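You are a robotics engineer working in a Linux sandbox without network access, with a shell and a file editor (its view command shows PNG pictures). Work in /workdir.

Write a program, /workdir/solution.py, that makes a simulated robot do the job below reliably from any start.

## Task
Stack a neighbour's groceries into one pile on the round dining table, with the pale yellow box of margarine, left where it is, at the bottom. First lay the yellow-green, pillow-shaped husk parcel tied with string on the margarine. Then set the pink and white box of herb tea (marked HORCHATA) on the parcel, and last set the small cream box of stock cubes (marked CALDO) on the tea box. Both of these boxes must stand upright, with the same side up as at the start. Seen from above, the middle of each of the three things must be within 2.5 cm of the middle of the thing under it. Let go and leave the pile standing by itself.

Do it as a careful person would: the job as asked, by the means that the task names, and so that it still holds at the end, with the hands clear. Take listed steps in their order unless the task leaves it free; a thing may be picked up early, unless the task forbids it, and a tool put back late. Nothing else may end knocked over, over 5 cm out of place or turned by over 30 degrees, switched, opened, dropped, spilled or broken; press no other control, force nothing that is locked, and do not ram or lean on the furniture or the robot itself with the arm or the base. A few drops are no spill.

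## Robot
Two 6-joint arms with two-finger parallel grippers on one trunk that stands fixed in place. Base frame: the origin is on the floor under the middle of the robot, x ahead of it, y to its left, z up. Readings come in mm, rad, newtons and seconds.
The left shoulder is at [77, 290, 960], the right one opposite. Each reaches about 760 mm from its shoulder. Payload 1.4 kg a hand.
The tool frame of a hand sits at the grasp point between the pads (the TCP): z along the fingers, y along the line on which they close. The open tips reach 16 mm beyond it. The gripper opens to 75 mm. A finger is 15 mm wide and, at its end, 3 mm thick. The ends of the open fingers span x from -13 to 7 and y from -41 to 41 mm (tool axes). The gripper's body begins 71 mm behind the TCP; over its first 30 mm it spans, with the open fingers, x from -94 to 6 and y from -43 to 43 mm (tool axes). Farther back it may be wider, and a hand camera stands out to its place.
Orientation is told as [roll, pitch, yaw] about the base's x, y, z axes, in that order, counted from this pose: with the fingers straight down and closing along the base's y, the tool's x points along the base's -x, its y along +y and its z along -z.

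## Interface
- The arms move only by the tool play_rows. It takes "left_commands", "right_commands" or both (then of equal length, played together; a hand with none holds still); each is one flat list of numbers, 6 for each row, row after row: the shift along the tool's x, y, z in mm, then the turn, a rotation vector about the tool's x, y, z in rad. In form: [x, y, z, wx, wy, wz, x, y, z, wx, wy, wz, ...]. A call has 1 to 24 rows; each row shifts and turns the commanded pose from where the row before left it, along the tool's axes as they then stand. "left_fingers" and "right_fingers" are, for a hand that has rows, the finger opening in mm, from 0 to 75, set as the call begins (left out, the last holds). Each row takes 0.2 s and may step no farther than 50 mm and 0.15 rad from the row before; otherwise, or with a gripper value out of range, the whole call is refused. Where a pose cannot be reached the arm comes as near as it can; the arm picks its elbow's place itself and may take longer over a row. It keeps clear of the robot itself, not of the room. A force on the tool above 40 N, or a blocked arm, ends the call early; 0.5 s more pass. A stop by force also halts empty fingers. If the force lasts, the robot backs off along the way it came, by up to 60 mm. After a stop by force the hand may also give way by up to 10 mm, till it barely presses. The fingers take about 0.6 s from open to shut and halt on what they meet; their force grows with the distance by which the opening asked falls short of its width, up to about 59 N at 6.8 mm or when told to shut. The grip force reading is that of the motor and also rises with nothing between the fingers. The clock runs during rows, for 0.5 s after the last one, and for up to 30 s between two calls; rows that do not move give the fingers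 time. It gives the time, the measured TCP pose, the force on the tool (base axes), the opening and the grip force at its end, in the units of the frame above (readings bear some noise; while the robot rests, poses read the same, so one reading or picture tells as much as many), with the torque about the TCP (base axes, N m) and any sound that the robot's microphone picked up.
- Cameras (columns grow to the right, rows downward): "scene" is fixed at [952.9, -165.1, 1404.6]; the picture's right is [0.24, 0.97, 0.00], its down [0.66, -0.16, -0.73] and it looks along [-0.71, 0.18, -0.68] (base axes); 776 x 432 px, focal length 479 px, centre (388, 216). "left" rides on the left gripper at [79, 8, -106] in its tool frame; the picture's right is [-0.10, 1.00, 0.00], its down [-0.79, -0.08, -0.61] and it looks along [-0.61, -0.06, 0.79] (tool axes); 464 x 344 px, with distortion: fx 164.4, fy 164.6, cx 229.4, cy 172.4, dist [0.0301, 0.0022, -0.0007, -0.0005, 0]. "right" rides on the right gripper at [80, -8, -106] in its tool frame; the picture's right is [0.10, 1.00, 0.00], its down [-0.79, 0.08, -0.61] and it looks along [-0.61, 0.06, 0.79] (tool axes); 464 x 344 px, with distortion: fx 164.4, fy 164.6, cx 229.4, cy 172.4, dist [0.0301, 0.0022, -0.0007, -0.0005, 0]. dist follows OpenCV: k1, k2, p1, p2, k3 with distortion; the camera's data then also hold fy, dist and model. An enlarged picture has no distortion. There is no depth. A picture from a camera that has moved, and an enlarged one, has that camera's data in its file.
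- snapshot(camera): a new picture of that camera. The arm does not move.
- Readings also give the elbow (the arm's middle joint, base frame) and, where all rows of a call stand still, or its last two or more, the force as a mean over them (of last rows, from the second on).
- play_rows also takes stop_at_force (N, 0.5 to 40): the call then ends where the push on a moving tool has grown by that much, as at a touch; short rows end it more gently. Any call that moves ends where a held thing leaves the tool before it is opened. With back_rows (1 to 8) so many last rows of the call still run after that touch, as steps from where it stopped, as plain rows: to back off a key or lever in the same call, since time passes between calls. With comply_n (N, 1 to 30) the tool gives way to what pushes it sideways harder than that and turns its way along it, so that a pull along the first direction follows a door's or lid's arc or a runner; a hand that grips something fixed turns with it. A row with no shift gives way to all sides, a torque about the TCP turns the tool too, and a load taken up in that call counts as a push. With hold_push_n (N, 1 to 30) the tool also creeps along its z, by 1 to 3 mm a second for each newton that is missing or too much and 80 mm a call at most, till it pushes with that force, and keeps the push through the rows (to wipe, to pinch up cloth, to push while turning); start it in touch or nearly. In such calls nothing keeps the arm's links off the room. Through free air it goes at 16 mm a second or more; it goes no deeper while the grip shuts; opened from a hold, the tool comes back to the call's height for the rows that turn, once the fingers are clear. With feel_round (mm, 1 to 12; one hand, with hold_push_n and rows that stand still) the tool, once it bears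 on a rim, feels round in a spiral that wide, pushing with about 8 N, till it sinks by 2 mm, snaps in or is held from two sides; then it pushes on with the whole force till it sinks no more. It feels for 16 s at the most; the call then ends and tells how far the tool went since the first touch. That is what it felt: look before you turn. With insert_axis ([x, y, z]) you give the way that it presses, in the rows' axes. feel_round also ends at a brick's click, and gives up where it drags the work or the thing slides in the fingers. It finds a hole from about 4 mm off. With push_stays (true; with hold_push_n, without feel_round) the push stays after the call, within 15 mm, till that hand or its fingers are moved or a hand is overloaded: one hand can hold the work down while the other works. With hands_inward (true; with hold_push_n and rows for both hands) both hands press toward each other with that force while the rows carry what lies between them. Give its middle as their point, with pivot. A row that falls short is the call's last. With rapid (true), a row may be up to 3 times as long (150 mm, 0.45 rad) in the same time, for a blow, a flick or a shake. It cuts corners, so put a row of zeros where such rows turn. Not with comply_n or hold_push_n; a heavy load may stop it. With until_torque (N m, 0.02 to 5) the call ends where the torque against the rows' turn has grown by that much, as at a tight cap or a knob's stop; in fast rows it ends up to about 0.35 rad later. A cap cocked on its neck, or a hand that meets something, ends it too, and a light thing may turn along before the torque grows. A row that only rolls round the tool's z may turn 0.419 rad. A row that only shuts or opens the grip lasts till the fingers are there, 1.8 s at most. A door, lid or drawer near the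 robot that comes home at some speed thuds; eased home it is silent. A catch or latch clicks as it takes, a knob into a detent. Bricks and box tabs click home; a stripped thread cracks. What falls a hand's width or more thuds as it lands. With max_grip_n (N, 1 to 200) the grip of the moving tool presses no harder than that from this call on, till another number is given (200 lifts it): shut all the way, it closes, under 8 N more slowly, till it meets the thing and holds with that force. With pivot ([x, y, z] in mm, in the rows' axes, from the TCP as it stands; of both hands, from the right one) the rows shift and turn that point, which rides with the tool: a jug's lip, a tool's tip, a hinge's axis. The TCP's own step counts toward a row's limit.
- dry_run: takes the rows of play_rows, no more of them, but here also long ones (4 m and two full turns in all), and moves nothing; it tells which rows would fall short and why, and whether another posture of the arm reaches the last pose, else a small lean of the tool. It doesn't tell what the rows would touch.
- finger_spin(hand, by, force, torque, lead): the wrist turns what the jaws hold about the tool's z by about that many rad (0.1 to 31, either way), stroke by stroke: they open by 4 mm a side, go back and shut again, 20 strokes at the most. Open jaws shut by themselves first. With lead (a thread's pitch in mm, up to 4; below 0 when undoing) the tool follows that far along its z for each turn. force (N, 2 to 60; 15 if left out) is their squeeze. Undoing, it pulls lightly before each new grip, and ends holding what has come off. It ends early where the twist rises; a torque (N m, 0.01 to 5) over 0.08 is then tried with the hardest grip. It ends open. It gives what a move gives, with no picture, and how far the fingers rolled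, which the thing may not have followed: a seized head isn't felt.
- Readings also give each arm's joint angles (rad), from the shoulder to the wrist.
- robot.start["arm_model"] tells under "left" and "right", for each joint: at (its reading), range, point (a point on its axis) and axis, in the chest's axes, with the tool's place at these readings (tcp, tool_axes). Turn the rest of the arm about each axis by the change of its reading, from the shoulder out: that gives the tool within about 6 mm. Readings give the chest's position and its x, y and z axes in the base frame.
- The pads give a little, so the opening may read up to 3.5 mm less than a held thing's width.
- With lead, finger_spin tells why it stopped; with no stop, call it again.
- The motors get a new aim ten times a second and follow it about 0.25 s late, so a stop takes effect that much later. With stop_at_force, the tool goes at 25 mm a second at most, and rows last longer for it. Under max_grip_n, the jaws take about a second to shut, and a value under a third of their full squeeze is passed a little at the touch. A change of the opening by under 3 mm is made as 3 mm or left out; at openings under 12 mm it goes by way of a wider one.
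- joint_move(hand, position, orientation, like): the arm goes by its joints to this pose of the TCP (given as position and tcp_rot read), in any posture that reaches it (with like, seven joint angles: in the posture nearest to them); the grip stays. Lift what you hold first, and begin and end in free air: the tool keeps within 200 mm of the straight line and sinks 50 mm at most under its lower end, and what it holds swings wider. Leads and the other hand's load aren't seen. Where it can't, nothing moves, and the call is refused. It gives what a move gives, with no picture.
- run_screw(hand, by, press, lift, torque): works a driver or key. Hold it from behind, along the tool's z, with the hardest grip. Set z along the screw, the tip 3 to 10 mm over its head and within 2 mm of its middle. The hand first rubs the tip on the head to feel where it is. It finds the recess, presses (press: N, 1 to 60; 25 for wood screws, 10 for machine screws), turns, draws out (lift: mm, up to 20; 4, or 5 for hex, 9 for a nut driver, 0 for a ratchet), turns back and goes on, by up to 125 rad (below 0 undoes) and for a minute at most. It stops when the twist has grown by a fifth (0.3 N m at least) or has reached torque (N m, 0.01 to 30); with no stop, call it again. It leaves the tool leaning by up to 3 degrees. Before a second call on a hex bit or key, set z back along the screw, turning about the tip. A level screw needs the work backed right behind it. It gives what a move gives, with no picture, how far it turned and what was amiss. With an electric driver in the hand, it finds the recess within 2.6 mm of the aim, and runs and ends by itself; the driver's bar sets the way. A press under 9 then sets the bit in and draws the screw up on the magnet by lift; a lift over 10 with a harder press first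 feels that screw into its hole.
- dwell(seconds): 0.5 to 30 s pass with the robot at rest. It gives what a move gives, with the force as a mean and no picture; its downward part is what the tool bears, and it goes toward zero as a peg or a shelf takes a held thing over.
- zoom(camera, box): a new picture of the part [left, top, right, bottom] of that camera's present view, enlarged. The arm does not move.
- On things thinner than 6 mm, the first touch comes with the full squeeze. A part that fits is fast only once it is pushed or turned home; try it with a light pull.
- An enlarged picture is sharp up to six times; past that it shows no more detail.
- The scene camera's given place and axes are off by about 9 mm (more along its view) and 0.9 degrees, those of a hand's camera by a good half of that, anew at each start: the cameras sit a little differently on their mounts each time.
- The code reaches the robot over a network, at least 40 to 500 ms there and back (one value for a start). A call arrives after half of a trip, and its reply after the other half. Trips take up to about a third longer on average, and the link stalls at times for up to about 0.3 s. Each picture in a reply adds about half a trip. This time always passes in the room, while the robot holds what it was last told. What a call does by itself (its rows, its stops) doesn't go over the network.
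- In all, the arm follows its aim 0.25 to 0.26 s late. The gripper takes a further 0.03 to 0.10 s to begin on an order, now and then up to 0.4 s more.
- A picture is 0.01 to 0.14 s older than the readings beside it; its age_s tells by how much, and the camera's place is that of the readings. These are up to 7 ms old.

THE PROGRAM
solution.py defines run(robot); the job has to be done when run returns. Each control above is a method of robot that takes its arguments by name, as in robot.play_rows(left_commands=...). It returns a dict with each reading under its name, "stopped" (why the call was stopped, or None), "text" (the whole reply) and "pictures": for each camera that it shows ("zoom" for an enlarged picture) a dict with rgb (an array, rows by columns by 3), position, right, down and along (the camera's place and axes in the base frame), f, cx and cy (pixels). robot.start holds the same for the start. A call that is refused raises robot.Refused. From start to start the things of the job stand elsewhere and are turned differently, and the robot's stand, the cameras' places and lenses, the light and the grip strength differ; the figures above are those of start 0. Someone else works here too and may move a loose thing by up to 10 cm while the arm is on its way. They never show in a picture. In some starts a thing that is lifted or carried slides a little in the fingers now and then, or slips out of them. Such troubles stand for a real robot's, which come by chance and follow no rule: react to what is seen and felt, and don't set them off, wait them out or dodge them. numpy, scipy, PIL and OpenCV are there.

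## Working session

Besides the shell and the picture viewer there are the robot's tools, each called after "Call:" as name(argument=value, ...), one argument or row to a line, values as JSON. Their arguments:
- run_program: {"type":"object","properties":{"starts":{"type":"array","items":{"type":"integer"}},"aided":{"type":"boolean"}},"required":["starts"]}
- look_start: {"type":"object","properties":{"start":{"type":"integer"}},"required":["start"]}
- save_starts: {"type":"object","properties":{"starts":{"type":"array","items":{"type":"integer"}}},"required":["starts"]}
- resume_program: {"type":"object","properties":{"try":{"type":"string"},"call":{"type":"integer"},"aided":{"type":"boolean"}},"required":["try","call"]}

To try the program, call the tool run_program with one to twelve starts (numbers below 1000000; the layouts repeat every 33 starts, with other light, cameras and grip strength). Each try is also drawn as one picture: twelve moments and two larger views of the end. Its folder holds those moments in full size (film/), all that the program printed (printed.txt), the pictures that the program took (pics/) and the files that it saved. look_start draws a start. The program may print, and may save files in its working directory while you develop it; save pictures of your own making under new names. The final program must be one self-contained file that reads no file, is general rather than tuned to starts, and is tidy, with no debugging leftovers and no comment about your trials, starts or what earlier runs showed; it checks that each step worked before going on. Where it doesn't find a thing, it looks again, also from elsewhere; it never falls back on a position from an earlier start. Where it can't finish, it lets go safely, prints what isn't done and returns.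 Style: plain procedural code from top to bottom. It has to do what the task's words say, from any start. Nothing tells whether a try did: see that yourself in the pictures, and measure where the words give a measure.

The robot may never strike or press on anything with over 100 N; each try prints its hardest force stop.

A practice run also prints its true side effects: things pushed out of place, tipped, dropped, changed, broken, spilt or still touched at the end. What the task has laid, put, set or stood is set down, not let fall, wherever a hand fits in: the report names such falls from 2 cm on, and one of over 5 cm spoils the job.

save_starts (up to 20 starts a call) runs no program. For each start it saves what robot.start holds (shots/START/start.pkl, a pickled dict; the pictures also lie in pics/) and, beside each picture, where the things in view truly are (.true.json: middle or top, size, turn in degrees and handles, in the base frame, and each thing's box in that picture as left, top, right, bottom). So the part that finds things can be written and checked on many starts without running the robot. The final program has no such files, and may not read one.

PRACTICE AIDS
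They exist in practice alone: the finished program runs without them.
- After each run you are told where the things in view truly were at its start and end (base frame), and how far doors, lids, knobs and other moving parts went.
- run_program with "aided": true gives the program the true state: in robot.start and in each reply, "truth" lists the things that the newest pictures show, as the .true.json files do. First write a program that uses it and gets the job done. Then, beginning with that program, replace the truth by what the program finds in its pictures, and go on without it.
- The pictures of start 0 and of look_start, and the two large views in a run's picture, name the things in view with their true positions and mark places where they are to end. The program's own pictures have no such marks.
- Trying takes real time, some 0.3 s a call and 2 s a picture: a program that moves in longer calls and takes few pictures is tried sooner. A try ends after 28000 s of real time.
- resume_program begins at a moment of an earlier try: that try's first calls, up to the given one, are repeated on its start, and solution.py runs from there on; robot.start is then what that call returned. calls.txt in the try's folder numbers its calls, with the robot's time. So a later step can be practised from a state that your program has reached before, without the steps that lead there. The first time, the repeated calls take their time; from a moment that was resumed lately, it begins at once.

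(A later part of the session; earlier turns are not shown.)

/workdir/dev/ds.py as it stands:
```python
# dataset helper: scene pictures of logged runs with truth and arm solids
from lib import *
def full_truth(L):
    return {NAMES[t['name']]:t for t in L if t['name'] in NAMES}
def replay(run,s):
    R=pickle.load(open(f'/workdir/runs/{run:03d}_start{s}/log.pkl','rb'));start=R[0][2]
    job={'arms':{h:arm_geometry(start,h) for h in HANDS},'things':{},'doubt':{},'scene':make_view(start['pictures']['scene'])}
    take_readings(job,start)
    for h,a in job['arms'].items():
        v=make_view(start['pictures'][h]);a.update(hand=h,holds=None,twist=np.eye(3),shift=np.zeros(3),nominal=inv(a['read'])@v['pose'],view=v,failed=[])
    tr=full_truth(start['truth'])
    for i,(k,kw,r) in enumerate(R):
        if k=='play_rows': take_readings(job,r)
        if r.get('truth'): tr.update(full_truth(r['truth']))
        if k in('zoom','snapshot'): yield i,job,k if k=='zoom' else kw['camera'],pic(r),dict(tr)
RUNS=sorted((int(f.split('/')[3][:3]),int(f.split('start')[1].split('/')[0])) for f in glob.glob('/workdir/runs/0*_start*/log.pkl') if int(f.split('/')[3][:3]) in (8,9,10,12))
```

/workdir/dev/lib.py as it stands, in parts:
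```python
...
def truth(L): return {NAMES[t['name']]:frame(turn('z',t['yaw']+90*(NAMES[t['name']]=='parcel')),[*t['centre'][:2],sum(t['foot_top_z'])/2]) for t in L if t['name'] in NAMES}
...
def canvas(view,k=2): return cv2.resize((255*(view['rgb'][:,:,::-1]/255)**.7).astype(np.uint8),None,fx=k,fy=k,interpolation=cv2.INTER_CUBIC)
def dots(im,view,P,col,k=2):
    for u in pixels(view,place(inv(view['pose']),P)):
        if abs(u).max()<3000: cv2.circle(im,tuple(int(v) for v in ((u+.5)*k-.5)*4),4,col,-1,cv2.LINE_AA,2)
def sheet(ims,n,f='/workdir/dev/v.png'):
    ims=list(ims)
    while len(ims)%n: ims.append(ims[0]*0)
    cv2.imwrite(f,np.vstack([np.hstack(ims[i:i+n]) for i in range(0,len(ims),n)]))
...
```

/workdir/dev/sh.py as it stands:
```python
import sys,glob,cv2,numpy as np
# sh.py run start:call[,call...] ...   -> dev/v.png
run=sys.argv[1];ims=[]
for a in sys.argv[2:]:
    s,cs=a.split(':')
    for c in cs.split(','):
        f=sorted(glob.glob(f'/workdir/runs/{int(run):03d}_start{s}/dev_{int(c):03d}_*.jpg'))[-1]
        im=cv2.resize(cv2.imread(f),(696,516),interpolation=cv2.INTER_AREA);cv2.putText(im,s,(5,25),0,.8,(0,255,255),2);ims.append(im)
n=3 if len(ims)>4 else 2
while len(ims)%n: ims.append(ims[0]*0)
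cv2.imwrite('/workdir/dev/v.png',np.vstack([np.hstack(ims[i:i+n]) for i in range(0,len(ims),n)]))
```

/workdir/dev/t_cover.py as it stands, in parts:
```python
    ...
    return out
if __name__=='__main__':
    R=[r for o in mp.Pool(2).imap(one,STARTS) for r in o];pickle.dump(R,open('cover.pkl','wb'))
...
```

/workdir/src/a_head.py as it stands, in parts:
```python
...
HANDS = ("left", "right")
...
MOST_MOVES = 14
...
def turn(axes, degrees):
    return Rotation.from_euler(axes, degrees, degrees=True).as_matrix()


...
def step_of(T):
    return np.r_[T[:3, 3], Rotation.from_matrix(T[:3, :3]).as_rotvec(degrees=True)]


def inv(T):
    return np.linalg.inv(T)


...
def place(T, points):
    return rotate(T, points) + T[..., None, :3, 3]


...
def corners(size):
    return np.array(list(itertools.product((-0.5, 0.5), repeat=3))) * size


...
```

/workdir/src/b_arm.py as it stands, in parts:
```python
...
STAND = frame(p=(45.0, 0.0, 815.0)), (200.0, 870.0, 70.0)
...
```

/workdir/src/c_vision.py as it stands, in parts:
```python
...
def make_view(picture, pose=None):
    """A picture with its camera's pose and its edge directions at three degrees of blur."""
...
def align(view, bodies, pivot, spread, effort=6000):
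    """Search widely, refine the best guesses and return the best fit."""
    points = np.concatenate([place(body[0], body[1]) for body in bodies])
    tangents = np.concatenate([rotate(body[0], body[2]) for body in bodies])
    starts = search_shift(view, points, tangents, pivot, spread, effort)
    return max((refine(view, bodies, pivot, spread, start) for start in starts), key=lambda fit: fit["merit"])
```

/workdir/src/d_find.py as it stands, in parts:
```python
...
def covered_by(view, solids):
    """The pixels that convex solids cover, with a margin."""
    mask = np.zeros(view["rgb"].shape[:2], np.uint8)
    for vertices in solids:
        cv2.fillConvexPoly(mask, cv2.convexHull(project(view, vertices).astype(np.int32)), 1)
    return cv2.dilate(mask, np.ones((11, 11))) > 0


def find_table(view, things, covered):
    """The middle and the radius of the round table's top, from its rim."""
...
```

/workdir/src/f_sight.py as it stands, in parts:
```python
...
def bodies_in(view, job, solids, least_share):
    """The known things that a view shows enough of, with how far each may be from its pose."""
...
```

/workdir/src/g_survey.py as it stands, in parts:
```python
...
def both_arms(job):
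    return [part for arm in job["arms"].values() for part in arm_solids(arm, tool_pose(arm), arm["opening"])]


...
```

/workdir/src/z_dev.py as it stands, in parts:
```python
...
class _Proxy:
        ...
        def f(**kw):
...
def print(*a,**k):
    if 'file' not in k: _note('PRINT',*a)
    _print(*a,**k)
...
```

Call:
run_program(
  starts=[83,91,92,93,94,95,96,116,50,49,55,62],
  aided=true,
)

```text
start 83: the program ran to its end; ended at 282 s after 131 calls; force stops 0; side effects: none; picture: runs/019_start83/film.png
truly, at the start (base frame, mm): humita in its husk middle [329.0, -185.0, 774.0], turned -90.0 degrees; box of margarine middle [507.0, -120.0, 782.0], turned -72.0 degrees; box of herb tea middle [517.0, 231.0, 795.0], turned -90.0 degrees; box of stock cubes middle [542.0, 6.0, 785.0], turned -90.0 degrees; far glass door middle [169.0, -771.0, 1193.0], turned to 0.0 degrees (shut 0.0, open 95.0)
truly, at the end (base frame, mm): humita in its husk middle [511.0, -119.0, 819.0], turned 7.0 degrees; box of margarine middle [507.0, -120.0, 782.0], turned -72.0 degrees; box of herb tea middle [513.0, -121.0, 868.0], turned -62.0 degrees; box of stock cubes middle [515.0, -123.0, 928.0], turned -43.0 degrees; far glass door middle [169.0, -771.0, 1193.0], turned to 0.0 degrees (shut 0.0, open 95.0)
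truly, parts that move: far glass door turns from 0 (shut) to 95 (open) degrees: 0 at the start, 0 to 0 on the way, 0 at the end
The pile stands.

start 91: the program ran to its end; ended at 911 s after 350 calls; force stops 0; side effects: none; picture: runs/019_start91/film.png
truly, at the start (base frame, mm): humita in its husk middle [721.0, -242.0, 774.0], turned -45.0 degrees; box of margarine middle [590.0, -68.0, 782.0], turned -77.0 degrees; box of herb tea middle [370.0, 197.0, 795.0], turned -45.0 degrees; box of stock cubes middle [453.0, 68.0, 785.0], turned -45.0 degrees
truly, at the end (base frame, mm): humita in its husk middle [589.0, -64.0, 819.0], turned -17.0 degrees; box of margarine middle [590.0, -68.0, 782.0], turned -77.0 degrees; box of herb tea middle [596.0, -67.0, 868.0], turned -37.0 degrees; box of stock cubes middle [596.0, -63.0, 928.0], turned 173.0 degrees
the right arm was stopped: stopped in row 5 (right hand): the held thing left the tool; the commanded pose is now the measured one
the parcel slipped out of the fingers
the parcel slipped out of the fingers
the fingers missed the tea
the tea slipped out of the fingers
The pile stands.

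start 92: the program ran to its end; ended at 358 s after 146 calls; force stops 0; side effects: none; picture: runs/019_start92/film.png
truly, at the start (base frame, mm): humita in its husk middle [502.0, -205.0, 774.0], turned -45.0 degrees; box of margarine middle [436.0, -8.0, 782.0], turned -130.0 degrees; box of herb tea middle [314.0, 200.0, 795.0], turned -45.0 degrees; box of stock cubes middle [375.0, 74.0, 785.0], turned -45.0 degrees; hardboard table mat middle [715.0, 251.0, 762.0], turned -7.0 degrees
truly, at the end (base frame, mm): humita in its husk middle [438.0, -5.0, 819.0], turned -40.0 degrees; box of margarine middle [436.0, -8.0, 782.0], turned -130.0 degrees; box of herb tea middle [442.0, -4.0, 868.0], turned -129.0 degrees; box of stock cubes middle [445.0, -1.0, 928.0], turned -99.0 degrees
the hand's camera does not find the tea where expected
The pile stands.

start 93: the program ran to its end; ended at 270 s after 40 calls; force stops 0; side effects: none; picture: runs/019_start93/film.png
truly, at the start (base frame, mm): humita in its husk middle [235.0, -385.0, 774.0], turned -90.0 degrees; box of margarine middle [277.0, -303.0, 782.0], turned -168.0 degrees; box of herb tea middle [282.0, 38.0, 795.0], turned -90.0 degrees; box of stock cubes middle [292.0, -197.0, 785.0], turned -90.0 degrees; tin of tuna middle [507.0, -475.0, 855.0], turned -98.0 degrees; tin of tuna middle [507.0, -475.0, 817.0], turned -71.0 degrees; tin of tuna middle [507.0, -475.0, 779.0], turned -90.0 degrees; hardboard table mat middle [633.0, -278.0, 762.0], turned -52.0 degrees
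truly, at the end (base frame, mm): humita in its husk middle [235.0, -385.0, 774.0], turned -90.0 degrees; box of margarine middle [277.0, -303.0, 782.0], turned -168.0 degrees; box of herb tea middle [282.0, 38.0, 795.0], turned -90.0 degrees; box of stock cubes middle [292.0, -197.0, 785.0], turned -90.0 degrees; tin of tuna middle [507.0, -475.0, 855.0], turned -98.0 degrees; tin of tuna middle [507.0, -475.0, 817.0], turned -71.0 degrees; tin of tuna middle [507.0, -475.0, 779.0], turned -90.0 degrees
there is no safe way to move the cubes
there is no safe way to move the cubes
there is no safe way to move the cubes
there is no safe way to move the cubes
Not done: setting the parcel on the margarine.
Not done: setting the tea on the parcel.
Not done: setting the cubes on the tea.

start 94: the program ran to its end; ended at 282 s after 130 calls; force stops 0; side effects: none; picture: runs/019_start94/film.png
truly, at the start (base frame, mm): humita in its husk middle [578.0, -90.0, 774.0], turned -45.0 degrees; box of margarine middle [498.0, 26.0, 782.0], turned -178.0 degrees; box of herb tea middle [269.0, 248.0, 795.0], turned -45.0 degrees; box of stock cubes middle [347.0, 260.0, 785.0], turned -45.0 degrees
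truly, at the end (base frame, mm): humita in its husk middle [500.0, 29.0, 819.0], turned -88.0 degrees; box of margarine middle [498.0, 26.0, 782.0], turned -178.0 degrees; box of herb tea middle [500.0, 31.0, 868.0], turned -39.0 degrees; box of stock cubes middle [500.0, 33.0, 928.0], turned -39.0 degrees
The pile stands.

start 95: the program ran to its end; ended at 660 s after 245 calls; force stops 0; side effects: none; picture: runs/019_start95/film.png
truly, at the start (base frame, mm): humita in its husk middle [494.0, -61.0, 774.0], turned -45.0 degrees; box of margarine middle [339.0, 94.0, 782.0], turned 29.0 degrees; box of herb tea middle [235.0, 219.0, 795.0], turned -45.0 degrees; box of stock cubes middle [464.0, 45.0, 785.0], turned -45.0 degrees
truly, at the end (base frame, mm): humita in its husk middle [339.0, 94.0, 819.0], turned -62.0 degrees; box of margarine middle [339.0, 94.0, 782.0], turned 29.0 degrees; box of herb tea middle [340.0, 94.0, 868.0], turned 28.0 degrees; box of stock cubes middle [339.0, 93.0, 928.0], turned -152.0 degrees
the hand's camera does not find the parcel where expected
the left arm was stopped: stopped in row 7 (left hand): the held thing left the tool; the commanded pose is now the measured one
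the parcel slipped out of the fingers
the right arm was stopped: stopped in row 6 (right hand): the held thing left the tool; the commanded pose is now the measured one
the tea slipped out of the fingers
the fingers missed the tea
The pile stands.

start 96: the program ran to its end; ended at 352 s after 162 calls; force stops 0; side effects: none; picture: runs/019_start96/film.png
truly, at the start (base frame, mm): humita in its husk middle [579.0, -220.0, 774.0], turned -45.0 degrees; box of margarine middle [427.0, 16.0, 782.0], turned 12.0 degrees; box of herb tea middle [267.0, 199.0, 795.0], turned -45.0 degrees; box of stock cubes middle [382.0, 127.0, 785.0], turned -45.0 degrees; hardboard table mat middle [679.0, 287.0, 762.0], turned -7.0 degrees; tin of tuna middle [729.0, 58.0, 855.0], turned -53.0 degrees; tin of tuna middle [729.0, 58.0, 817.0], turned -26.0 degrees
truly, at the end (base frame, mm): humita in its husk middle [428.0, 19.0, 819.0], turned -78.0 degrees; box of margarine middle [427.0, 16.0, 782.0], turned 11.0 degrees; box of herb tea middle [428.0, 16.0, 868.0], turned 11.0 degrees; box of stock cubes middle [426.0, 13.0, 928.0], turned 11.0 degrees
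the parcel slipped out of the fingers
the hand's camera does not find the tea where expected
The pile stands.

start 116: the program ran to its end; ended at 283 s after 132 calls; force stops 0; side effects: none; picture: runs/019_start116/film.png
truly, at the start (base frame, mm): humita in its husk middle [329.0, -185.0, 774.0], turned -90.0 degrees; box of margarine middle [507.0, -120.0, 782.0], turned -72.0 degrees; box of herb tea middle [517.0, 231.0, 795.0], turned -90.0 degrees; box of stock cubes middle [542.0, 6.0, 785.0], turned -90.0 degrees
truly, at the end (base frame, mm): humita in its husk middle [511.0, -121.0, 819.0], turned 7.0 degrees; box of margarine middle [507.0, -120.0, 782.0], turned -72.0 degrees; box of herb tea middle [513.0, -126.0, 868.0], turned -43.0 degrees; box of stock cubes middle [513.0, -127.0, 928.0], turned -43.0 degrees; far glass door middle [169.0, -771.0, 1193.0], turned to 0.0 degrees (shut 0.0, open 95.0); drinking glass middle [57.0, -889.0, 979.0], turned -158.0 degrees
truly, parts that move: far glass door turns from 0 (shut) to 95 (open) degrees: 0 at the start, 0 to 0 on the way, 0 at the end
The pile stands.

start 50: the program ran to its end; ended at 302 s after 125 calls; force stops 0; side effects: none; picture: runs/019_start50/film.png
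truly, at the start (base frame, mm): humita in its husk middle [329.0, -185.0, 774.0], turned -90.0 degrees; box of margarine middle [507.0, -120.0, 782.0], turned -72.0 degrees; box of herb tea middle [517.0, 231.0, 795.0], turned -90.0 degrees; box of stock cubes middle [542.0, 6.0, 785.0], turned -90.0 degrees; tin of tuna middle [707.0, -275.0, 855.0], turned -98.0 degrees
truly, at the end (base frame, mm): humita in its husk middle [507.0, -123.0, 819.0], turned -3.0 degrees; box of margarine middle [507.0, -120.0, 782.0], turned -72.0 degrees; box of herb tea middle [512.0, -124.0, 868.0], turned -72.0 degrees; box of stock cubes middle [513.0, -128.0, 928.0], turned -42.0 degrees; far glass door middle [169.0, -771.0, 1193.0], turned to 0.0 degrees (shut 0.0, open 95.0)
truly, parts that move: far glass door turns from 0 (shut) to 95 (open) degrees: 0 at the start, 0 to 0 on the way, 0 at the end
The pile stands.

start 49: the program ran to its end; ended at 1289 s after 516 calls; force stops 0; side effects: stock cubes tipped; picture: runs/019_start49/film.png
truly, at the start (base frame, mm): humita in its husk middle [537.0, -215.0, 774.0], turned -45.0 degrees; box of margarine middle [462.0, -13.0, 782.0], turned -103.0 degrees; box of herb tea middle [285.0, 189.0, 795.0], turned -45.0 degrees; box of stock cubes middle [366.0, 116.0, 785.0], turned -45.0 degrees; hardboard table mat middle [715.0, 251.0, 762.0], turned -7.0 degrees
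truly, at the end (base frame, mm): humita in its husk middle [465.0, -13.0, 819.0], turned -12.0 degrees; box of margarine middle [463.0, -13.0, 782.0], turned -102.0 degrees; box of herb tea middle [464.0, -10.0, 868.0], turned -83.0 degrees; box of stock cubes middle [350.0, 18.0, 795.0], turned -39.0 degrees
the cubes slipped out of the fingers
Not done: setting the cubes on the tea.

start 55: the program ran to its end; ended at 687 s after 282 calls; force stops 0; side effects: none; picture: runs/019_start55/film.png
truly, at the start (base frame, mm): humita in its husk middle [482.0, -218.0, 774.0], turned -45.0 degrees; box of margarine middle [378.0, 59.0, 782.0], turned 61.0 degrees; box of herb tea middle [269.0, 244.0, 795.0], turned -45.0 degrees; box of stock cubes middle [499.0, 16.0, 785.0], turned -45.0 degrees
truly, at the end (base frame, mm): humita in its husk middle [377.0, 56.0, 819.0], turned -29.0 degrees; box of margarine middle [378.0, 59.0, 782.0], turned 61.0 degrees; box of herb tea middle [379.0, 54.0, 868.0], turned -119.0 degrees; box of stock cubes middle [378.0, 55.0, 928.0], turned -118.0 degrees
the cubes slipped out of the fingers
the parcel slipped out of the fingers
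the parcel slipped out of the fingers
the hand's camera does not find the cubes where expected
the cubes slipped out of the fingers
The pile stands.

start 62: the program ran to its end; ended at 1155 s after 478 calls; force stops 0; side effects: none; picture: runs/019_start62/film.png
truly, at the start (base frame, mm): humita in its husk middle [494.0, -61.0, 774.0], turned -45.0 degrees; box of margarine middle [339.0, 94.0, 782.0], turned 29.0 degrees; box of herb tea middle [235.0, 218.0, 795.0], turned -45.0 degrees; box of stock cubes middle [464.0, 45.0, 785.0], turned -45.0 degrees; hardboard table mat middle [680.0, 286.0, 762.0], turned -7.0 degrees
truly, at the end (base frame, mm): humita in its husk middle [338.0, 93.0, 819.0], turned -61.0 degrees; box of margarine middle [339.0, 94.0, 782.0], turned 29.0 degrees; box of herb tea middle [236.0, 303.0, 795.0], turned 90.0 degrees; box of stock cubes middle [416.0, -89.0, 785.0], turned 20.0 degrees
the tea slipped out of the fingers
the cubes slipped out of the fingers
the cubes slipped out of the fingers
the cubes slipped out of the fingers
the cubes slipped out of the fingers
Not done: setting the tea on the parcel.
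Not done: setting the cubes on the tea.
```

```bash
cd /workdir; for s in 49 62; do echo "#### $s"; grep "picked\|PRINT\|FORCED\|things " runs/019_start$s/dev.txt | cut -c1-200 | sed 's/things m.*~1.5\/[0-9.]* \(.\[[^]]*\][^ ]*\)$/   -> \1/'; done; echo; grep -v "follow\|route\|truth" runs/019_start93/dev.txt | cut -c1-200 | head -40
```

```text
#### 49
[24] picked parcel right to margarine cost0.0 tilt25 w55 [-4.3  0.   6.6] 75.0 yaw77 LEAN0
[40]    -> p[450.4 -23.6 819. ]77~2.5
[60] picked tea left to parcel cost0.2 tilt20 w60 [ 3.9 -0.  10. ] 75.0 yaw107 LEAN0
[78] things m[448.7 -22.5 782.5]78~1.5 c[351.4 106.3 785. ]135~1.5/2.56 p[450.8 -24.  819. ]77~1.5 t[450.8 -20.4 868. ]97~2.5/2.33
[100] picked cubes left to tea cost0.2 tilt30 w30 [ 4.7 -0.   1.2] 58.0 yaw97 LEAN0
[101] FORCED DROP at [375.8, -28.8, 997.4]
[103] PRINT the cubes slipped out of the fingers
[132] picked cubes right to [ 470. -173.  775.]Y+ cost36.0 tilt45 w70 [  0.    2.8 -20.7] 75.0 yaw90 LEAN0
[146]    -> c[ 470.7 -172.9  775. ]80Y+~2.5/0.96
[168] picked cubes right to [560. -53. 795.]X- cost1.1 tilt-50 w50 [-5.4  3.3 -0. ] 75.0 yaw0 LEAN0
[190]    -> c[564.2 -51.  795. ]0X-~6.0/2.02
[212] picked cubes right to [ 470. -173.  795.]X- cost2.8 tilt55 w50 [-8.8  6.1  0. ] 70.0 yaw0 LEAN0
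[226]    -> c[ 472.7 -173.3  795. ]0X-~2.5/3.06
[249] picked cubes right to [ 560. -113.  795.]X- cost0.2 tilt30 w50 [-11.2   4.7   0. ] 75.0 yaw0 LEAN0
[266]    -> c[ 562.9 -111.5  795. ]0X-~2.5/3.82
[289] picked cubes right to [ 470. -173.  795.]X- cost0.0 tilt30 w50 [-11.2   4.7   0. ] 75.0 yaw0 LEAN0
[303]    -> c[ 471.9 -173.8  795. ]0X-~2.5/4.66
[323] picked cubes right to [ 575. -128.  795.]X- cost0.0 tilt30 w50 [-11.2   4.7   0. ] 75.0 yaw0 LEAN0
[340]    -> c[ 580.4 -128.8  795. ]0X-~2.5/5.49
[362] picked cubes right to [ 470. -173.  795.]X- cost0.0 tilt30 w50 [-11.2   4.7   0. ] 75.0 yaw0 LEAN0
[375]    -> c[ 472.2 -172.3  795. ]0X-~2.5/6.23
[395] picked cubes right to [ 575. -128.  795.]X- cost0.0 tilt30 w50 [-11.2   4.7   0. ] 75.0 yaw0 LEAN0
[409]    -> c[ 577.9 -128.4  795. ]0X-~2.5/6.92
[432] picked cubes right to [ 470. -173.  795.]X- cost0.0 tilt30 w50 [-11.2   4.7   0. ] 75.0 yaw0 LEAN0
[444]    -> c[ 469.9 -174.1  795. ]0X-~2.5/7.68
[466] picked cubes right to [ 560. -128.  795.]X- cost0.0 tilt25 w50 [-11.6   4.3   0. ] 75.0 yaw0 LEAN0
[479]    -> c[ 560.7 -126.6  795. ]0X-~2.5/8.28
[501] picked cubes right to [335.   7. 795.]X- cost3.6 tilt35 w50 [-10.8   9.6   0. ] 75.0 yaw0 LEAN0
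[514]    -> c[337.4   9.1 795. ]0X-~2.5/9.24
[516] PRINT Not done: setting the cubes on the tea.
#### 62
[24] picked cubes left to [356. -17. 785.] cost0.2 tilt25 w30 [ 4.3 -0.   1.6] 58.0 yaw40 LEAN0
[39] things p[491.8 -53.3 774. ]45~1.5 m[337.7 103.9 782.5]28~1.5 t[234.7 229.3 795. ]135~1.5/0.75 c[356.7 -18.9 785. ]40~2.5/1.09
[60] picked parcel right to margarine cost0.0 tilt25 w55 [-4.3  0.   6.6] 75.0 yaw28 LEAN0
[76]    -> p[338.1 104.6 819. ]28~2.5
[98] picked tea left to parcel cost0.4 tilt10 w60 [ 3.  -0.  10.6] 75.0 yaw-152 LEAN0
[100] FORCED DROP at [375.6, 13.8, 929.0]
[102] PRINT the tea slipped out of the fingers
[130] picked cubes left to [371. 268. 785.] cost3.2 tilt-10 w30 [-9.6 -0.   3.3] 58.0 yaw130 LEAN0
[132] PRINT the cubes slipped out of the fingers
[160] picked cubes right to [371. 268. 795.]X- cost18.8 tilt50 w50 [-2.3  5.9  0. ] 75.0 yaw0 LEAN0
[161] PRINT the cubes slipped out of the fingers
[187] picked cubes right to [371. 268. 795.]X- cost18.8 tilt50 w50 [-2.3  5.9  0. ] 75.0 yaw0 LEAN0
[188] PRINT the cubes slipped out of the fingers
[216] picked cubes left to [371. 268. 775.]Y+ cost0.0 tilt20 w50 [3.9 5.  0. ] 75.0 yaw100 LEAN0
[233]    -> c[371.6 268.8 775. ]100Y+~2.5/1.09
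[255] picked cubes left to [371. 403. 795.]X+ cost0.4 tilt-50 w50 [5.4 3.3 0. ] 75.0 yaw0 LEAN0
[272]    -> c[370.  401.5 795. ]0X+~2.5/2.06
[292] picked cubes left to [416. -77. 785.] cost0.8 tilt-45 w30 [9.8 0.  5.7] 58.0 yaw-160 LEAN0
[293] PRINT the cubes slipped out of the fingers
[318] picked cubes left to [416. -77. 785.] cost0.8 tilt-45 w30 [-9.8 -0.   5.7] 58.0 yaw20 LEAN0
[331]    -> c[414.2 -79.3 785. ]20~2.5/1.18
[354] picked parcel left to [371. 268. 774.] cost13.0 tilt30 w55 [-4.7  0.   6.2] 64.0 yaw0 LEAN0
[368]    -> p[372.  267.7 774. ]0~2.5
[387] picked tea left to [386. 448. 820.]X- cost40.7 tilt-55 w70 [-5.1 19.8 -0. ] 75.0 yaw0 LEAN0
[406] things m[337.7 104.2 782.5]28~1.5 c[414.9 -79.9 785. ]20~1.5/2.62 p[370.  267.3 774. ]1~1.5 t[382.4 443.3 820. ]0X-~2.5/8.78
[425] picked tea left to [236. 313. 795.] cost5.9 tilt-35 w60 [-31.8  -0.   27.1] 75.0 yaw90 LEAN0
[440] things m[337.6 104.6 782.5]28~1.5 c[414.5 -80.2 785. ]20~1.5/3.36 p[369.5 267.2 774. ]1~1.5 t[234.8 311.6 795. ]90~2.5/10.04
[461] picked parcel left to margarine cost0.2 tilt15 w55 [-3.5  0.   7.3] 75.0 yaw28 LEAN0
[476]    -> p[337.  103.8 819. ]29~2.5
[478] PRINT Not done: setting the tea on the parcel.
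[478] PRINT Not done: setting the cubes on the tea.

[1] search parcel 4.7s
[1] search margarine 0.60 [ 257. -321.  782.] 0.21 [314. 484. 782.] 5.5s
[1] search tea 0.50 [298. 456. 795.] 0.48 [281. 460. 795.] 6.7s
[1] search tea 0.45 [439. 223. 790.]Y+ 0.43 [303. 475. 790.]Y+ 7.2s
[1] search tea 0.50 [299. 455. 820.]X- 0.48 [269. 436. 820.]X- 7.9s
[1] search cubes 0.49 [494. 256. 785.] 6.7s
[1] search cubes 0.65 [ 381. -217.  775.]Y+ 6.5s
[1] search cubes 0.46 [295. 455. 795.]X- 0.43 [295. 476. 795.]X- 6.4s
[2] search parcel 0.23 [ 283. -303.  774.] 4.5s
[2] search margarine 0.57 [ 255. -322.  782.] 0.25 [311. 480. 782.] 6.4s
[2] search tea 0.50 [298. 456. 795.] 0.48 [290. 440. 795.] 7.3s
[2] search tea 0.44 [440. 223. 790.]Y+ 6.9s
[2] search tea 0.50 [290. 440. 820.]X- 0.49 [272. 441. 820.]X- 6.1s
[2] search cubes 0.50 [494. 256. 785.] 5.0s
[2] search cubes 0.65 [ 381. -217.  775.]Y+ 0.37 [ 240. -339.  820.]Y+ 4.7s
[2] search cubes 0.45 [295. 456. 795.]X- 0.43 [281. 449. 795.]X- 5.5s
[3] SCENE m[ 258.8 -319.7  782.5]12~1.5 0.3s
[4] search parcel -0.05 [ 231. -331.  819.] -0.24 [ 248. -328.  819.] 5.1s
[4] search tea 0.69 [266.  25. 795.] 0.50 [293. 496. 795.] 8.2s
[4] search tea 0.62 [276.  33. 790.]Y+ 0.42 [401. 325. 790.]Y+ 8.1s
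[4] search tea 0.53 [312. 495. 820.]X- 0.48 [293. 497. 820.]X- 8.4s
[4] search cubes 0.67 [ 378. -203.  785.] 0.66 [522. -92. 785.] 6.0s
[4] search cubes 0.64 [ 386. -212.  775.]Y+ 0.39 [ 243. -337.  820.]Y+ 6.6s
[4] search cubes 0.68 [ 369. -224.  795.]X- 0.60 [559. 291. 795.]X- 7.4s
[5] SCENE m[ 258.8 -319.6  782.5]12~1.5 t[264.4  22.2 795. ]90~1.5/0.47 c[ 378.8 -203.   785. ]38DN~1.5/0.02 0.9s
[8] SCENE m[ 258.8 -319.6  782.5]12~1.5 t[264.2  22.1 795. ]90~1.5/0.80 c[ 378.9 -202.9  785. ]38DN~1.5/0.25 0.8s
[9] search parcel -0.04 [ 231. -331.  819.] -0.23 [ 248. -327.  819.] 5.1s
[10] search parcel -0.11 [ 232. -331.  819.] -0.21 [ 249. -327.  819.] 3.0s
[11] search parcel -0.03 [ 231. -331.  819.] -0.21 [ 248. -327.  819.] 4.6s
[13] FIX r 14 chg [-14.5 -21.4  -6. ] [-4.1  0.3  3.3] shift [-14.5 -21.4  -6. ] [-4.1  0.3  3.3] t0.89 c0.08 1.8s
[14] search parcel 3.3s
[15] SCENE m[ 258.9 -319.6  782.5]12~1.5 t[264.1  22.1 795. ]89~1.5/0.80 c[ 378.9 -202.9  785. ]38DN~1.5/0.47 0.6s
[16] search parcel -0.09 [ 231. -331.  819.] -0.27 [ 248. -327.  819.] 7.0s
[17] search parcel 0.09 [ 392. -208.  824.] -0.11 [ 232. -331.  819.] 4.3s
[18] search parcel -0.10 [ 231. -331.  819.] -0.28 [ 248. -327.  819.] 5.9s
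[21] FIX l 14 chg [-16.2 -10.4  -5.8] [ 1.5  0.9 -0. ] shift [-16.2 -10.4  -5.8] [ 1.5  0.9 -0. ] m0.70 t0.96 c0.02 2.3s
[22] search parcel 0.82 [ 216. -407.  774.] 0.77 [ 214. -408.  774.] 3.2s
[23] FIX l 4 chg [-0.2 -0.  -0.2] [-0. -0. -0.] shift [-16.4 -10.4  -5.9] [ 1.5  0.9 -0.1] m0.70 t0.91 c0.23 p0.87 0.4s
[24] SCENE m[ 258.6 -319.7  782.5]12~1.5 t[263.9  22.  795. ]89~1.5/0.80 c[ 378.6 -203.   785. ]38DN~1.5/0.65 p[ 216.7 -405.5  774. ]0~1.5 0.7s
[26] spots [146.   5.] [146.  65.] [146. 125.] [116. -55.] [86.  5.] [146. 185.] [86. 65.] [  86. -115.] [ 86. 125.] [ 56. -55.] 3.8s
```

```bash
cd /workdir && python dev/sh.py 19 93:5,13,21,24; cp runs/019_start93/pics/000_scene.png dev/v2.png; ls runs/019_start93/pics | head -40 | tr '\n' ' '
```

```text
000_left.json 000_left.png 000_right.json 000_right.png 000_scene.json 000_scene.png 001_scene.json 001_scene.png 002_scene.json 002_scene.png 003_zoom.json 003_zoom.png 005_scene.json 005_scene.png 006_zoom.json 006_zoom.png 011_zoom.json 011_zoom.png 012_scene.json 012_scene.png 013_zoom.json 013_zoom.png 015_scene.json 015_scene.png 018_right.json 018_right.png 019_right.json 019_right.png 020_zoom.json 020_zoom.png 021_scene.json 021_scene.png 022_zoom.json 022_zoom.png 024_scene.json 024_scene.png 028_left.json 028_left.png 029_left.json 029_left.png 
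```

View /workdir/dev/v.png

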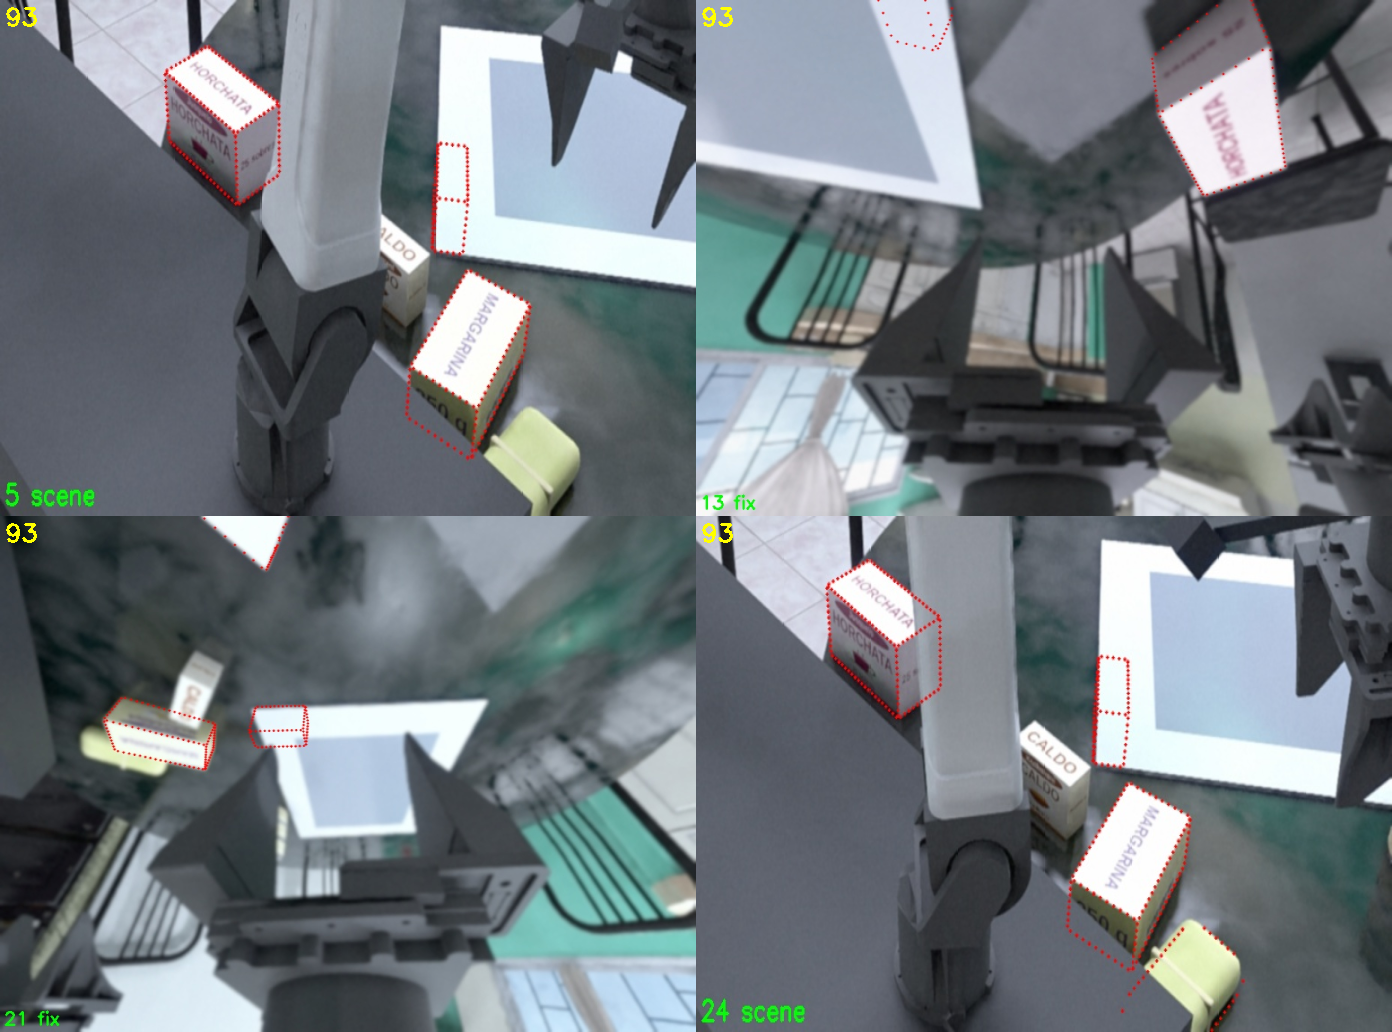

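View /workdir/runs/019_start93/film.png

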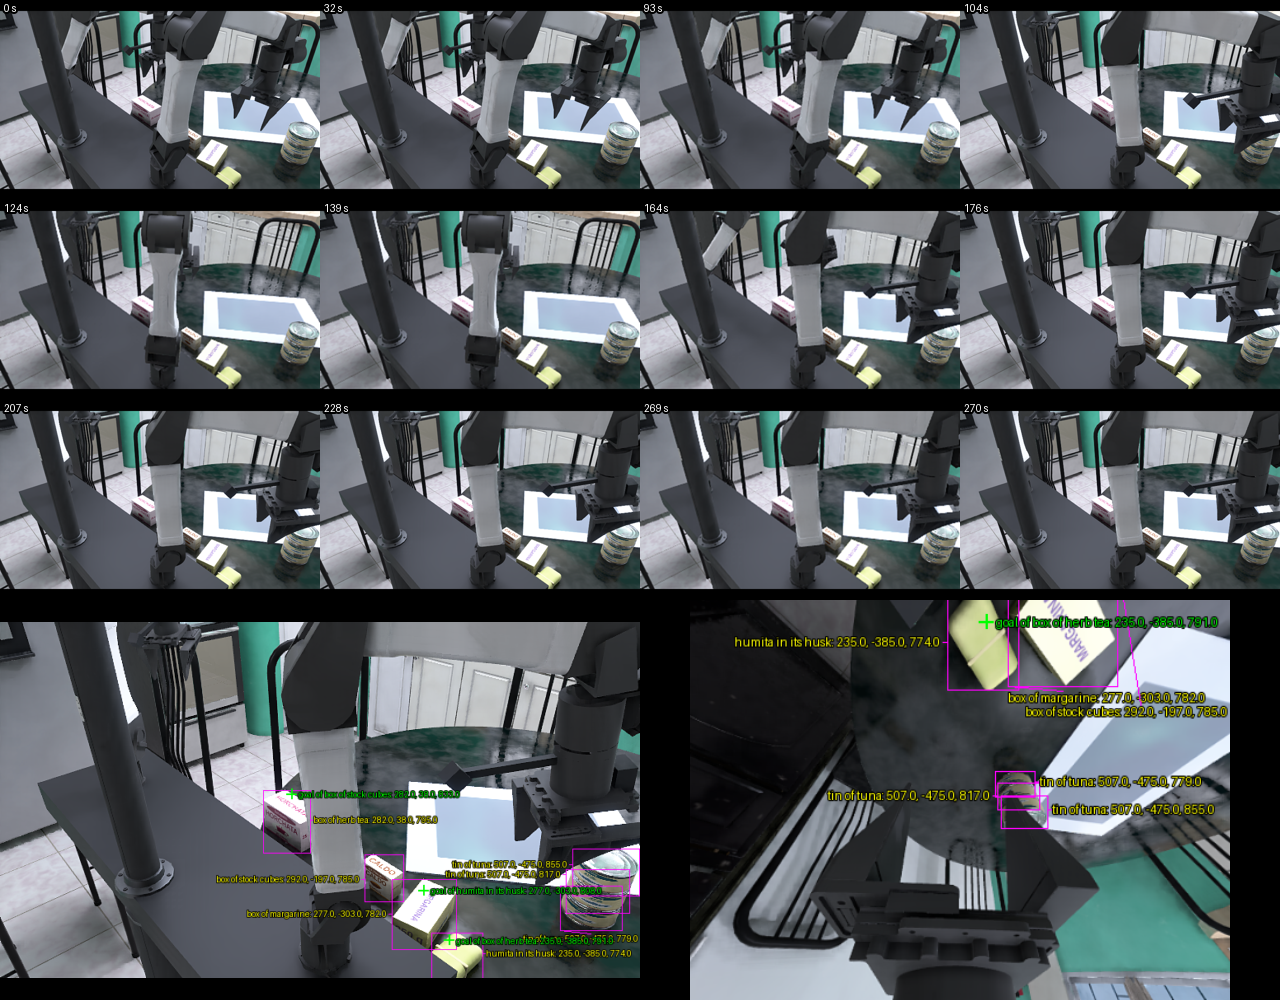

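```bash
cd /workdir/dev && export OMP_NUM_THREADS=1
cat > mk_views.py <<'E'
# cache: for each logged run the first parked full scene picture with calibrated pose, truth and arm solids, and the start's hand views
from ds import *
import multiprocessing as mp
ALL=sorted((int(f.split('/')[3][:3]),int(f.split('start')[1].split('/')[0])) for f in glob.glob('/workdir/runs/0*_start*/log.pkl') if int(f.split('/')[3][:3]) in (8,9,10,12,16,17,19))
ALL=list({s:(r,s) for r,s in ALL}.values())
def one(a):
    run,s=a;R=pickle.load(open(f'/workdir/runs/{run:03d}_start{s}/log.pkl','rb'));st=R[0][2];moved=[i for i,r in enumerate(R) if r[0]=='play_rows'][0];del R
    zoom=None
    for i,job,cam,p,tr in replay(run,s):
        if i<moved: continue
        if cam=='zoom': zoom=p
        if cam=='scene' and zoom is not None: break
    W=truth(tr.values());v=make_view(zoom);job['things']=dict(W);job['doubt']=dict.fromkeys(W,.5);sol=both_arms(job)
    b=bodies_in(v,job,sol,.3);fit=align(v,list(b.values()),v['pose'],[9,9,14,.6,.6,.6],6000)
    return dict(run=run,s=s,pic=p,zoom=zoom,err=inv(fit['common']),W=W,arms=sol,start={k:st[k] for k in st if k!='truth'},fit=fit['support'])
if __name__=='__main__':
    D=mp.Pool(2).map(one,ALL);pickle.dump(D,open('views.pkl','wb'));print(len(D),[(d['s'],round(min(d['fit']),2)) for d in D if min(d['fit'])<.7])
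E
timeout 570 python mk_views.py && cat > t_table.py <<'E'
from lib import *
import multiprocessing as mp
D=pickle.load(open('views.pkl','rb'))
def one(k):
    d=D[k];v=make_view(d['pic']);v['pose']=d['err']@v['pose'];o=[]
    for sol in (d['arms'],d['arms']+[place(STAND[0],corners(STAND[1]))]):
        c,R=find_table(v,d['W'],covered_by(v,sol));o.append(f'{c[:2].round()} R{R:.0f}')
    return d['s']%33,d['s'],v['pose'][:3,3].round(),o
if __name__=='__main__':
    for r in sorted(mp.Pool(2).map(one,range(len(D))),key=lambda r:r[:2]): print(*r)
E
echo ok
```

```text
okmultiprocessing.pool.RemoteTraceback: 
"""
Traceback (most recent call last):
  File "/workdir/dev/mk_views.py", line 14, in one
    b=bodies_in(v,job,sol,.3);fit=align(v,list(b.values()),v['pose'],[9,9,14,.6,.6,.6],6000)
                                  ~~~~~^^^^^^^^^^^^^^^^^^^^^^^^^^^^^^^^^^^^^^^^^^^^^^^^^^^^^
  File "/workdir/src/c_vision.py", line 211, in align
    points = np.concatenate([place(body[0], body[1]) for body in bodies])
ValueError: need at least one array to concatenate
"""

The above exception was the direct cause of the following exception:

Traceback (most recent call last):
  File "/workdir/dev/mk_views.py", line 17, in <module>
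    D=mp.Pool(2).map(one,ALL);pickle.dump(D,open('views.pkl','wb'));print(len(D),[(d['s'],round(min(d['fit']),2)) for d in D if min(d['fit'])<.7])
ValueError: need at least one array to concatenate
```

```bash
cd /workdir/dev && export OMP_NUM_THREADS=1 && timeout 570 python t_table.py
```

```text
python3.13: can't open file '/workdir/dev/t_table.py': [Errno 2] No such file or directory
```

```bash
cd /workdir/dev && export OMP_NUM_THREADS=1 && python - <<'E'
s=open('mk_views.py').read()
s=s.replace("    b=bodies_in(v,job,sol,.3);fit","    if len(bodies_in(v,job,sol,.3))<3: v=make_view(p)\n    if not bodies_in(v,job,sol,.3): print('none',a);return None\n    b=bodies_in(v,job,sol,.3);fit").replace("D=mp.Pool(2).map(one,ALL);","D=[d for d in mp.Pool(2).map(one,ALL) if d];")
open('mk_views.py','w').write(s)
E
cat > t_table.py <<'E'
from lib import *
import multiprocessing as mp
D=pickle.load(open('views.pkl','rb'))
def one(k):
    d=D[k];v=make_view(d['pic']);v['pose']=d['err']@v['pose'];o=[]
    for sol in (d['arms'],d['arms']+[place(STAND[0],corners(STAND[1]))]):
        c,R=find_table(v,d['W'],covered_by(v,sol));o.append(f'{c[:2].round()} R{R:.0f}')
    return d['s']%33,d['s'],v['pose'][:3,3].round(),o
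if __name__=='__main__':
    for r in sorted(mp.Pool(2).map(one,range(len(D))),key=lambda r:r[:2]): print(*r)
E
timeout 570 python mk_views.py
```

```text
none (9, 20)
64 [(68, np.float64(0.65)), (93, np.float64(0.49))]
```

```bash
cd /workdir/dev && export OMP_NUM_THREADS=1 && timeout 570 python t_table.py
```

```text
0 0 [ 943. -159. 1396.] ['[797. 236.] R555', '[797. 236.] R555']
0 33 [1211. -341. 1613.] ['[797. 236.] R555', '[797. 236.] R555']
0 66 [ 922. -450. 1327.] ['[789. 236.] R547', '[789. 236.] R547']
1 34 [ 881.  299. 1371.] ['[700. 208.] R563', '[700. 208.] R563']
1 67 [ 498.  363. 1589.] ['[692. 191.] R547', '[692. 191.] R547']
2 35 [ 896. -152. 1482.] ['[776. 201.] R563', '[776. 201.] R563']
2 68 [ 552. -723. 1418.] ['[760. 201.] R555', '[760. 201.] R555']
3 3 [  63. -673. 1891.] ['[768. 273.] R563', '[768. 273.] R563']
3 36 [ 894.  -40. 1519.] ['[776. 273.] R563', '[776. 273.] R563']
3 69 [ 956. -111. 1412.] ['[760. 272.] R555', '[760. 272.] R555']
4 37 [  17. -710. 1888.] ['[768. 276.] R563', '[768. 276.] R563']
4 70 [ 488. -522. 1620.] ['[760. 276.] R555', '[760. 276.] R555']
5 38 [ 797. -280. 1617.] ['[738. 169.] R563', '[738. 169.] R563']
5 71 [ 501. -669. 1604.] ['[738. 168.] R563', '[738. 168.] R563']
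6 39 [ 915. -388. 1405.] ['[760. 273.] R555', '[760. 273.] R555']
6 72 [ 667. -460. 1590.] ['[776. 273.] R563', '[776. 273.] R563']
8 41 [ 906. -312. 1427.] ['[729. 164.] R555', '[729. 164.] R555']
8 74 [ 911. -234. 1451.] ['[745. 172.] R571', '[745. 172.] R571']
9 42 [ 888.  -74. 1508.] ['[764. 270.] R555', '[764. 270.] R555']
9 75 [ 361. -809. 1827.] ['[772. 271.] R563', '[772. 271.] R563']
10 43 [-166.  265. 1568.] ['[699. 265.] R555', '[699. 265.] R555']
10 76 [ 501. -515. 1559.] ['[699. 273.] R563', '[699. 273.] R563']
11 44 [ 964. -317. 1389.] ['[736. 236.] R563', '[736. 236.] R563']
11 77 [ 981. -318. 1403.] ['[728. 236.] R555', '[728. 236.] R555']
12 12 [ 351.  617. 1350.] ['[762. 196.] R547', '[762. 196.] R547']
12 45 [ 962. -106. 1398.] ['[762. 204.] R555', '[762. 204.] R555']
12 78 [ 476. -501. 1604.] ['[770. 204.] R563', '[770. 204.] R563']
13 46 [ 674. -396. 1593.] ['[772. 210.] R563', '[772. 210.] R563']
14 14 [  98. -842. 1887.] ['[774. 204.] R563', '[774. 204.] R563']
14 47 [ 293. -652. 1594.] ['[774. 204.] R563', '[774. 204.] R563']
15 15 [ 191. -549. 1622.] ['[702. 204.] R563', '[702. 204.] R563']
15 48 [ 691. -278. 1622.] ['[702. 204.] R563', '[702. 204.] R563']
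16 49 [ 545. -620. 1511.] ['[730. 232.] R555', '[730. 232.] R555']
17 17 [ 913. -297. 1313.] ['[ 855. -100.] R571', '[ 855. -100.] R571']
17 50 [ 837.  195. 1489.] ['[ 831. -100.] R555', '[ 831. -100.] R555']
17 83 [1063. -153. 1401.] ['[ 863. -100.] R579', '[ 863. -100.] R579']
17 116 [1230.  434. 1514.] ['[847. -92.] R563', '[847. -92.] R563']
18 18 [ 161. -528. 1611.] ['[735. 236.] R563', '[735. 236.] R563']
18 51 [ 968. -120. 1371.] ['[751. 252.] R579', '[751. 252.] R579']
19 19 [1174. -179. 1686.] ['[705. 276.] R563', '[705. 276.] R563']
19 52 [ 973.   91. 1323.] ['[705. 276.] R563', '[705. 276.] R563']
20 53 [ 813. -479. 1482.] ['[737. 236.] R563', '[737. 236.] R563']
21 54 [   6. -502. 1627.] ['[802. 237.] R563', '[802. 237.] R563']
22 22 [ 566. -414. 1591.] ['[748. 238.] R571', '[748. 238.] R571']
22 55 [ 577. -417. 1531.] ['[748. 238.] R571', '[748. 238.] R571']
23 23 [ 143. -523. 1600.] ['[700. 271.] R563', '[700. 271.] R563']
24 24 [ 500. -605. 1555.] ['[733. 239.] R563', '[733. 239.] R563']
24 57 [ 907. -224. 1502.] ['[741. 240.] R563', '[741. 240.] R563']
25 25 [ 850. -617. 1535.] ['[802. 234.] R555', '[802. 234.] R555']
25 58 [ 789. -531. 1622.] ['[810. 234.] R563', '[810. 234.] R563']
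25 91 [  46. -608. 1655.] ['[802. 242.] R563', '[802. 242.] R563']
26 26 [ 837. -406. 1374.] ['[724. 228.] R547', '[724. 228.] R547']
26 59 [ 360. -565. 1571.] ['[732. 244.] R563', '[732. 244.] R563']
26 92 [ 699. -272. 1598.] ['[740. 236.] R563', '[740. 236.] R563']
27 27 [ 784.  -61. 1443.] ['[ 660. -231.] R531', '[ 652. -303.] R571']
27 93 [-236. -617. 1367.] ['[460. -95.] R563', '[452. -71.] R547']
28 61 [ 434. -578. 1545.] ['[724. 308.] R555', '[724. 308.] R555']
28 94 [ 983.  -62. 1371.] ['[748. 316.] R571', '[748. 316.] R571']
29 29 [ 805.  -61. 1558.] ['[708. 279.] R571', '[724. 279.] R579']
29 62 [ 879. -398. 1345.] ['[692. 271.] R555', '[708. 279.] R571']
29 95 [ 991. -392. 1793.] ['[700. 279.] R563', '[700. 279.] R563']
30 96 [ 504. -677. 1489.] ['[683. 268.] R547', '[683. 268.] R547']
31 64 [ 799. -334. 1501.] ['[726. 310.] R555', '[726. 310.] R555']
32 65 [ 883. -215. 1444.] ['[701. 273.] R563', '[701. 273.] R563']
```

```bash
cd /workdir/dev && export OMP_NUM_THREADS=1 && cat > t_x.py <<'E'
from lib import *
D=pickle.load(open('views.pkl','rb'));ims=[]
for d in D:
    if d['s'] not in (27,93): continue
    v=make_view(d['pic']);v['pose']=d['err']@v['pose'];sol=d['arms']+[place(STAND[0],corners(STAND[1]))];cov=covered_by(v,sol)
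    c,R=find_table(v,d['W'],cov);im=canvas(v,1);im[cov]=im[cov]//2+np.array([60,0,0],np.uint8);ring=turn('z',np.arange(0,360,1.)[:,None])[:,:,0]
    dots(im,v,c+R*ring,(0,0,255),1);dots(im,v,np.array([637,-303,760])+560*ring,(0,255,0),1);ims.append(im);print(d['s'],d['fit'],step_of(d['err']))
    ims.append(cv2.resize(np.hstack([canvas(make_view(d['start']['pictures'][h]),1) for h in HANDS]),(776,432)))
sheet(ims,2)
E
python t_x.py
```

```text
27 [np.float64(0.8929331956738119), np.float64(0.9216607341133288), np.float64(0.8969692645419162), np.float64(0.8915336978039223)] [ 3.1 23.9  1.6  0.5 -0.1 -0.6]
93 [np.float64(0.4941514564481821), np.float64(0.7424502175210785), np.float64(0.6648737802050039), np.float64(0.7348593878006577)] [12.8 20.9 14.4  0.6 -0.1 -0.1]
```

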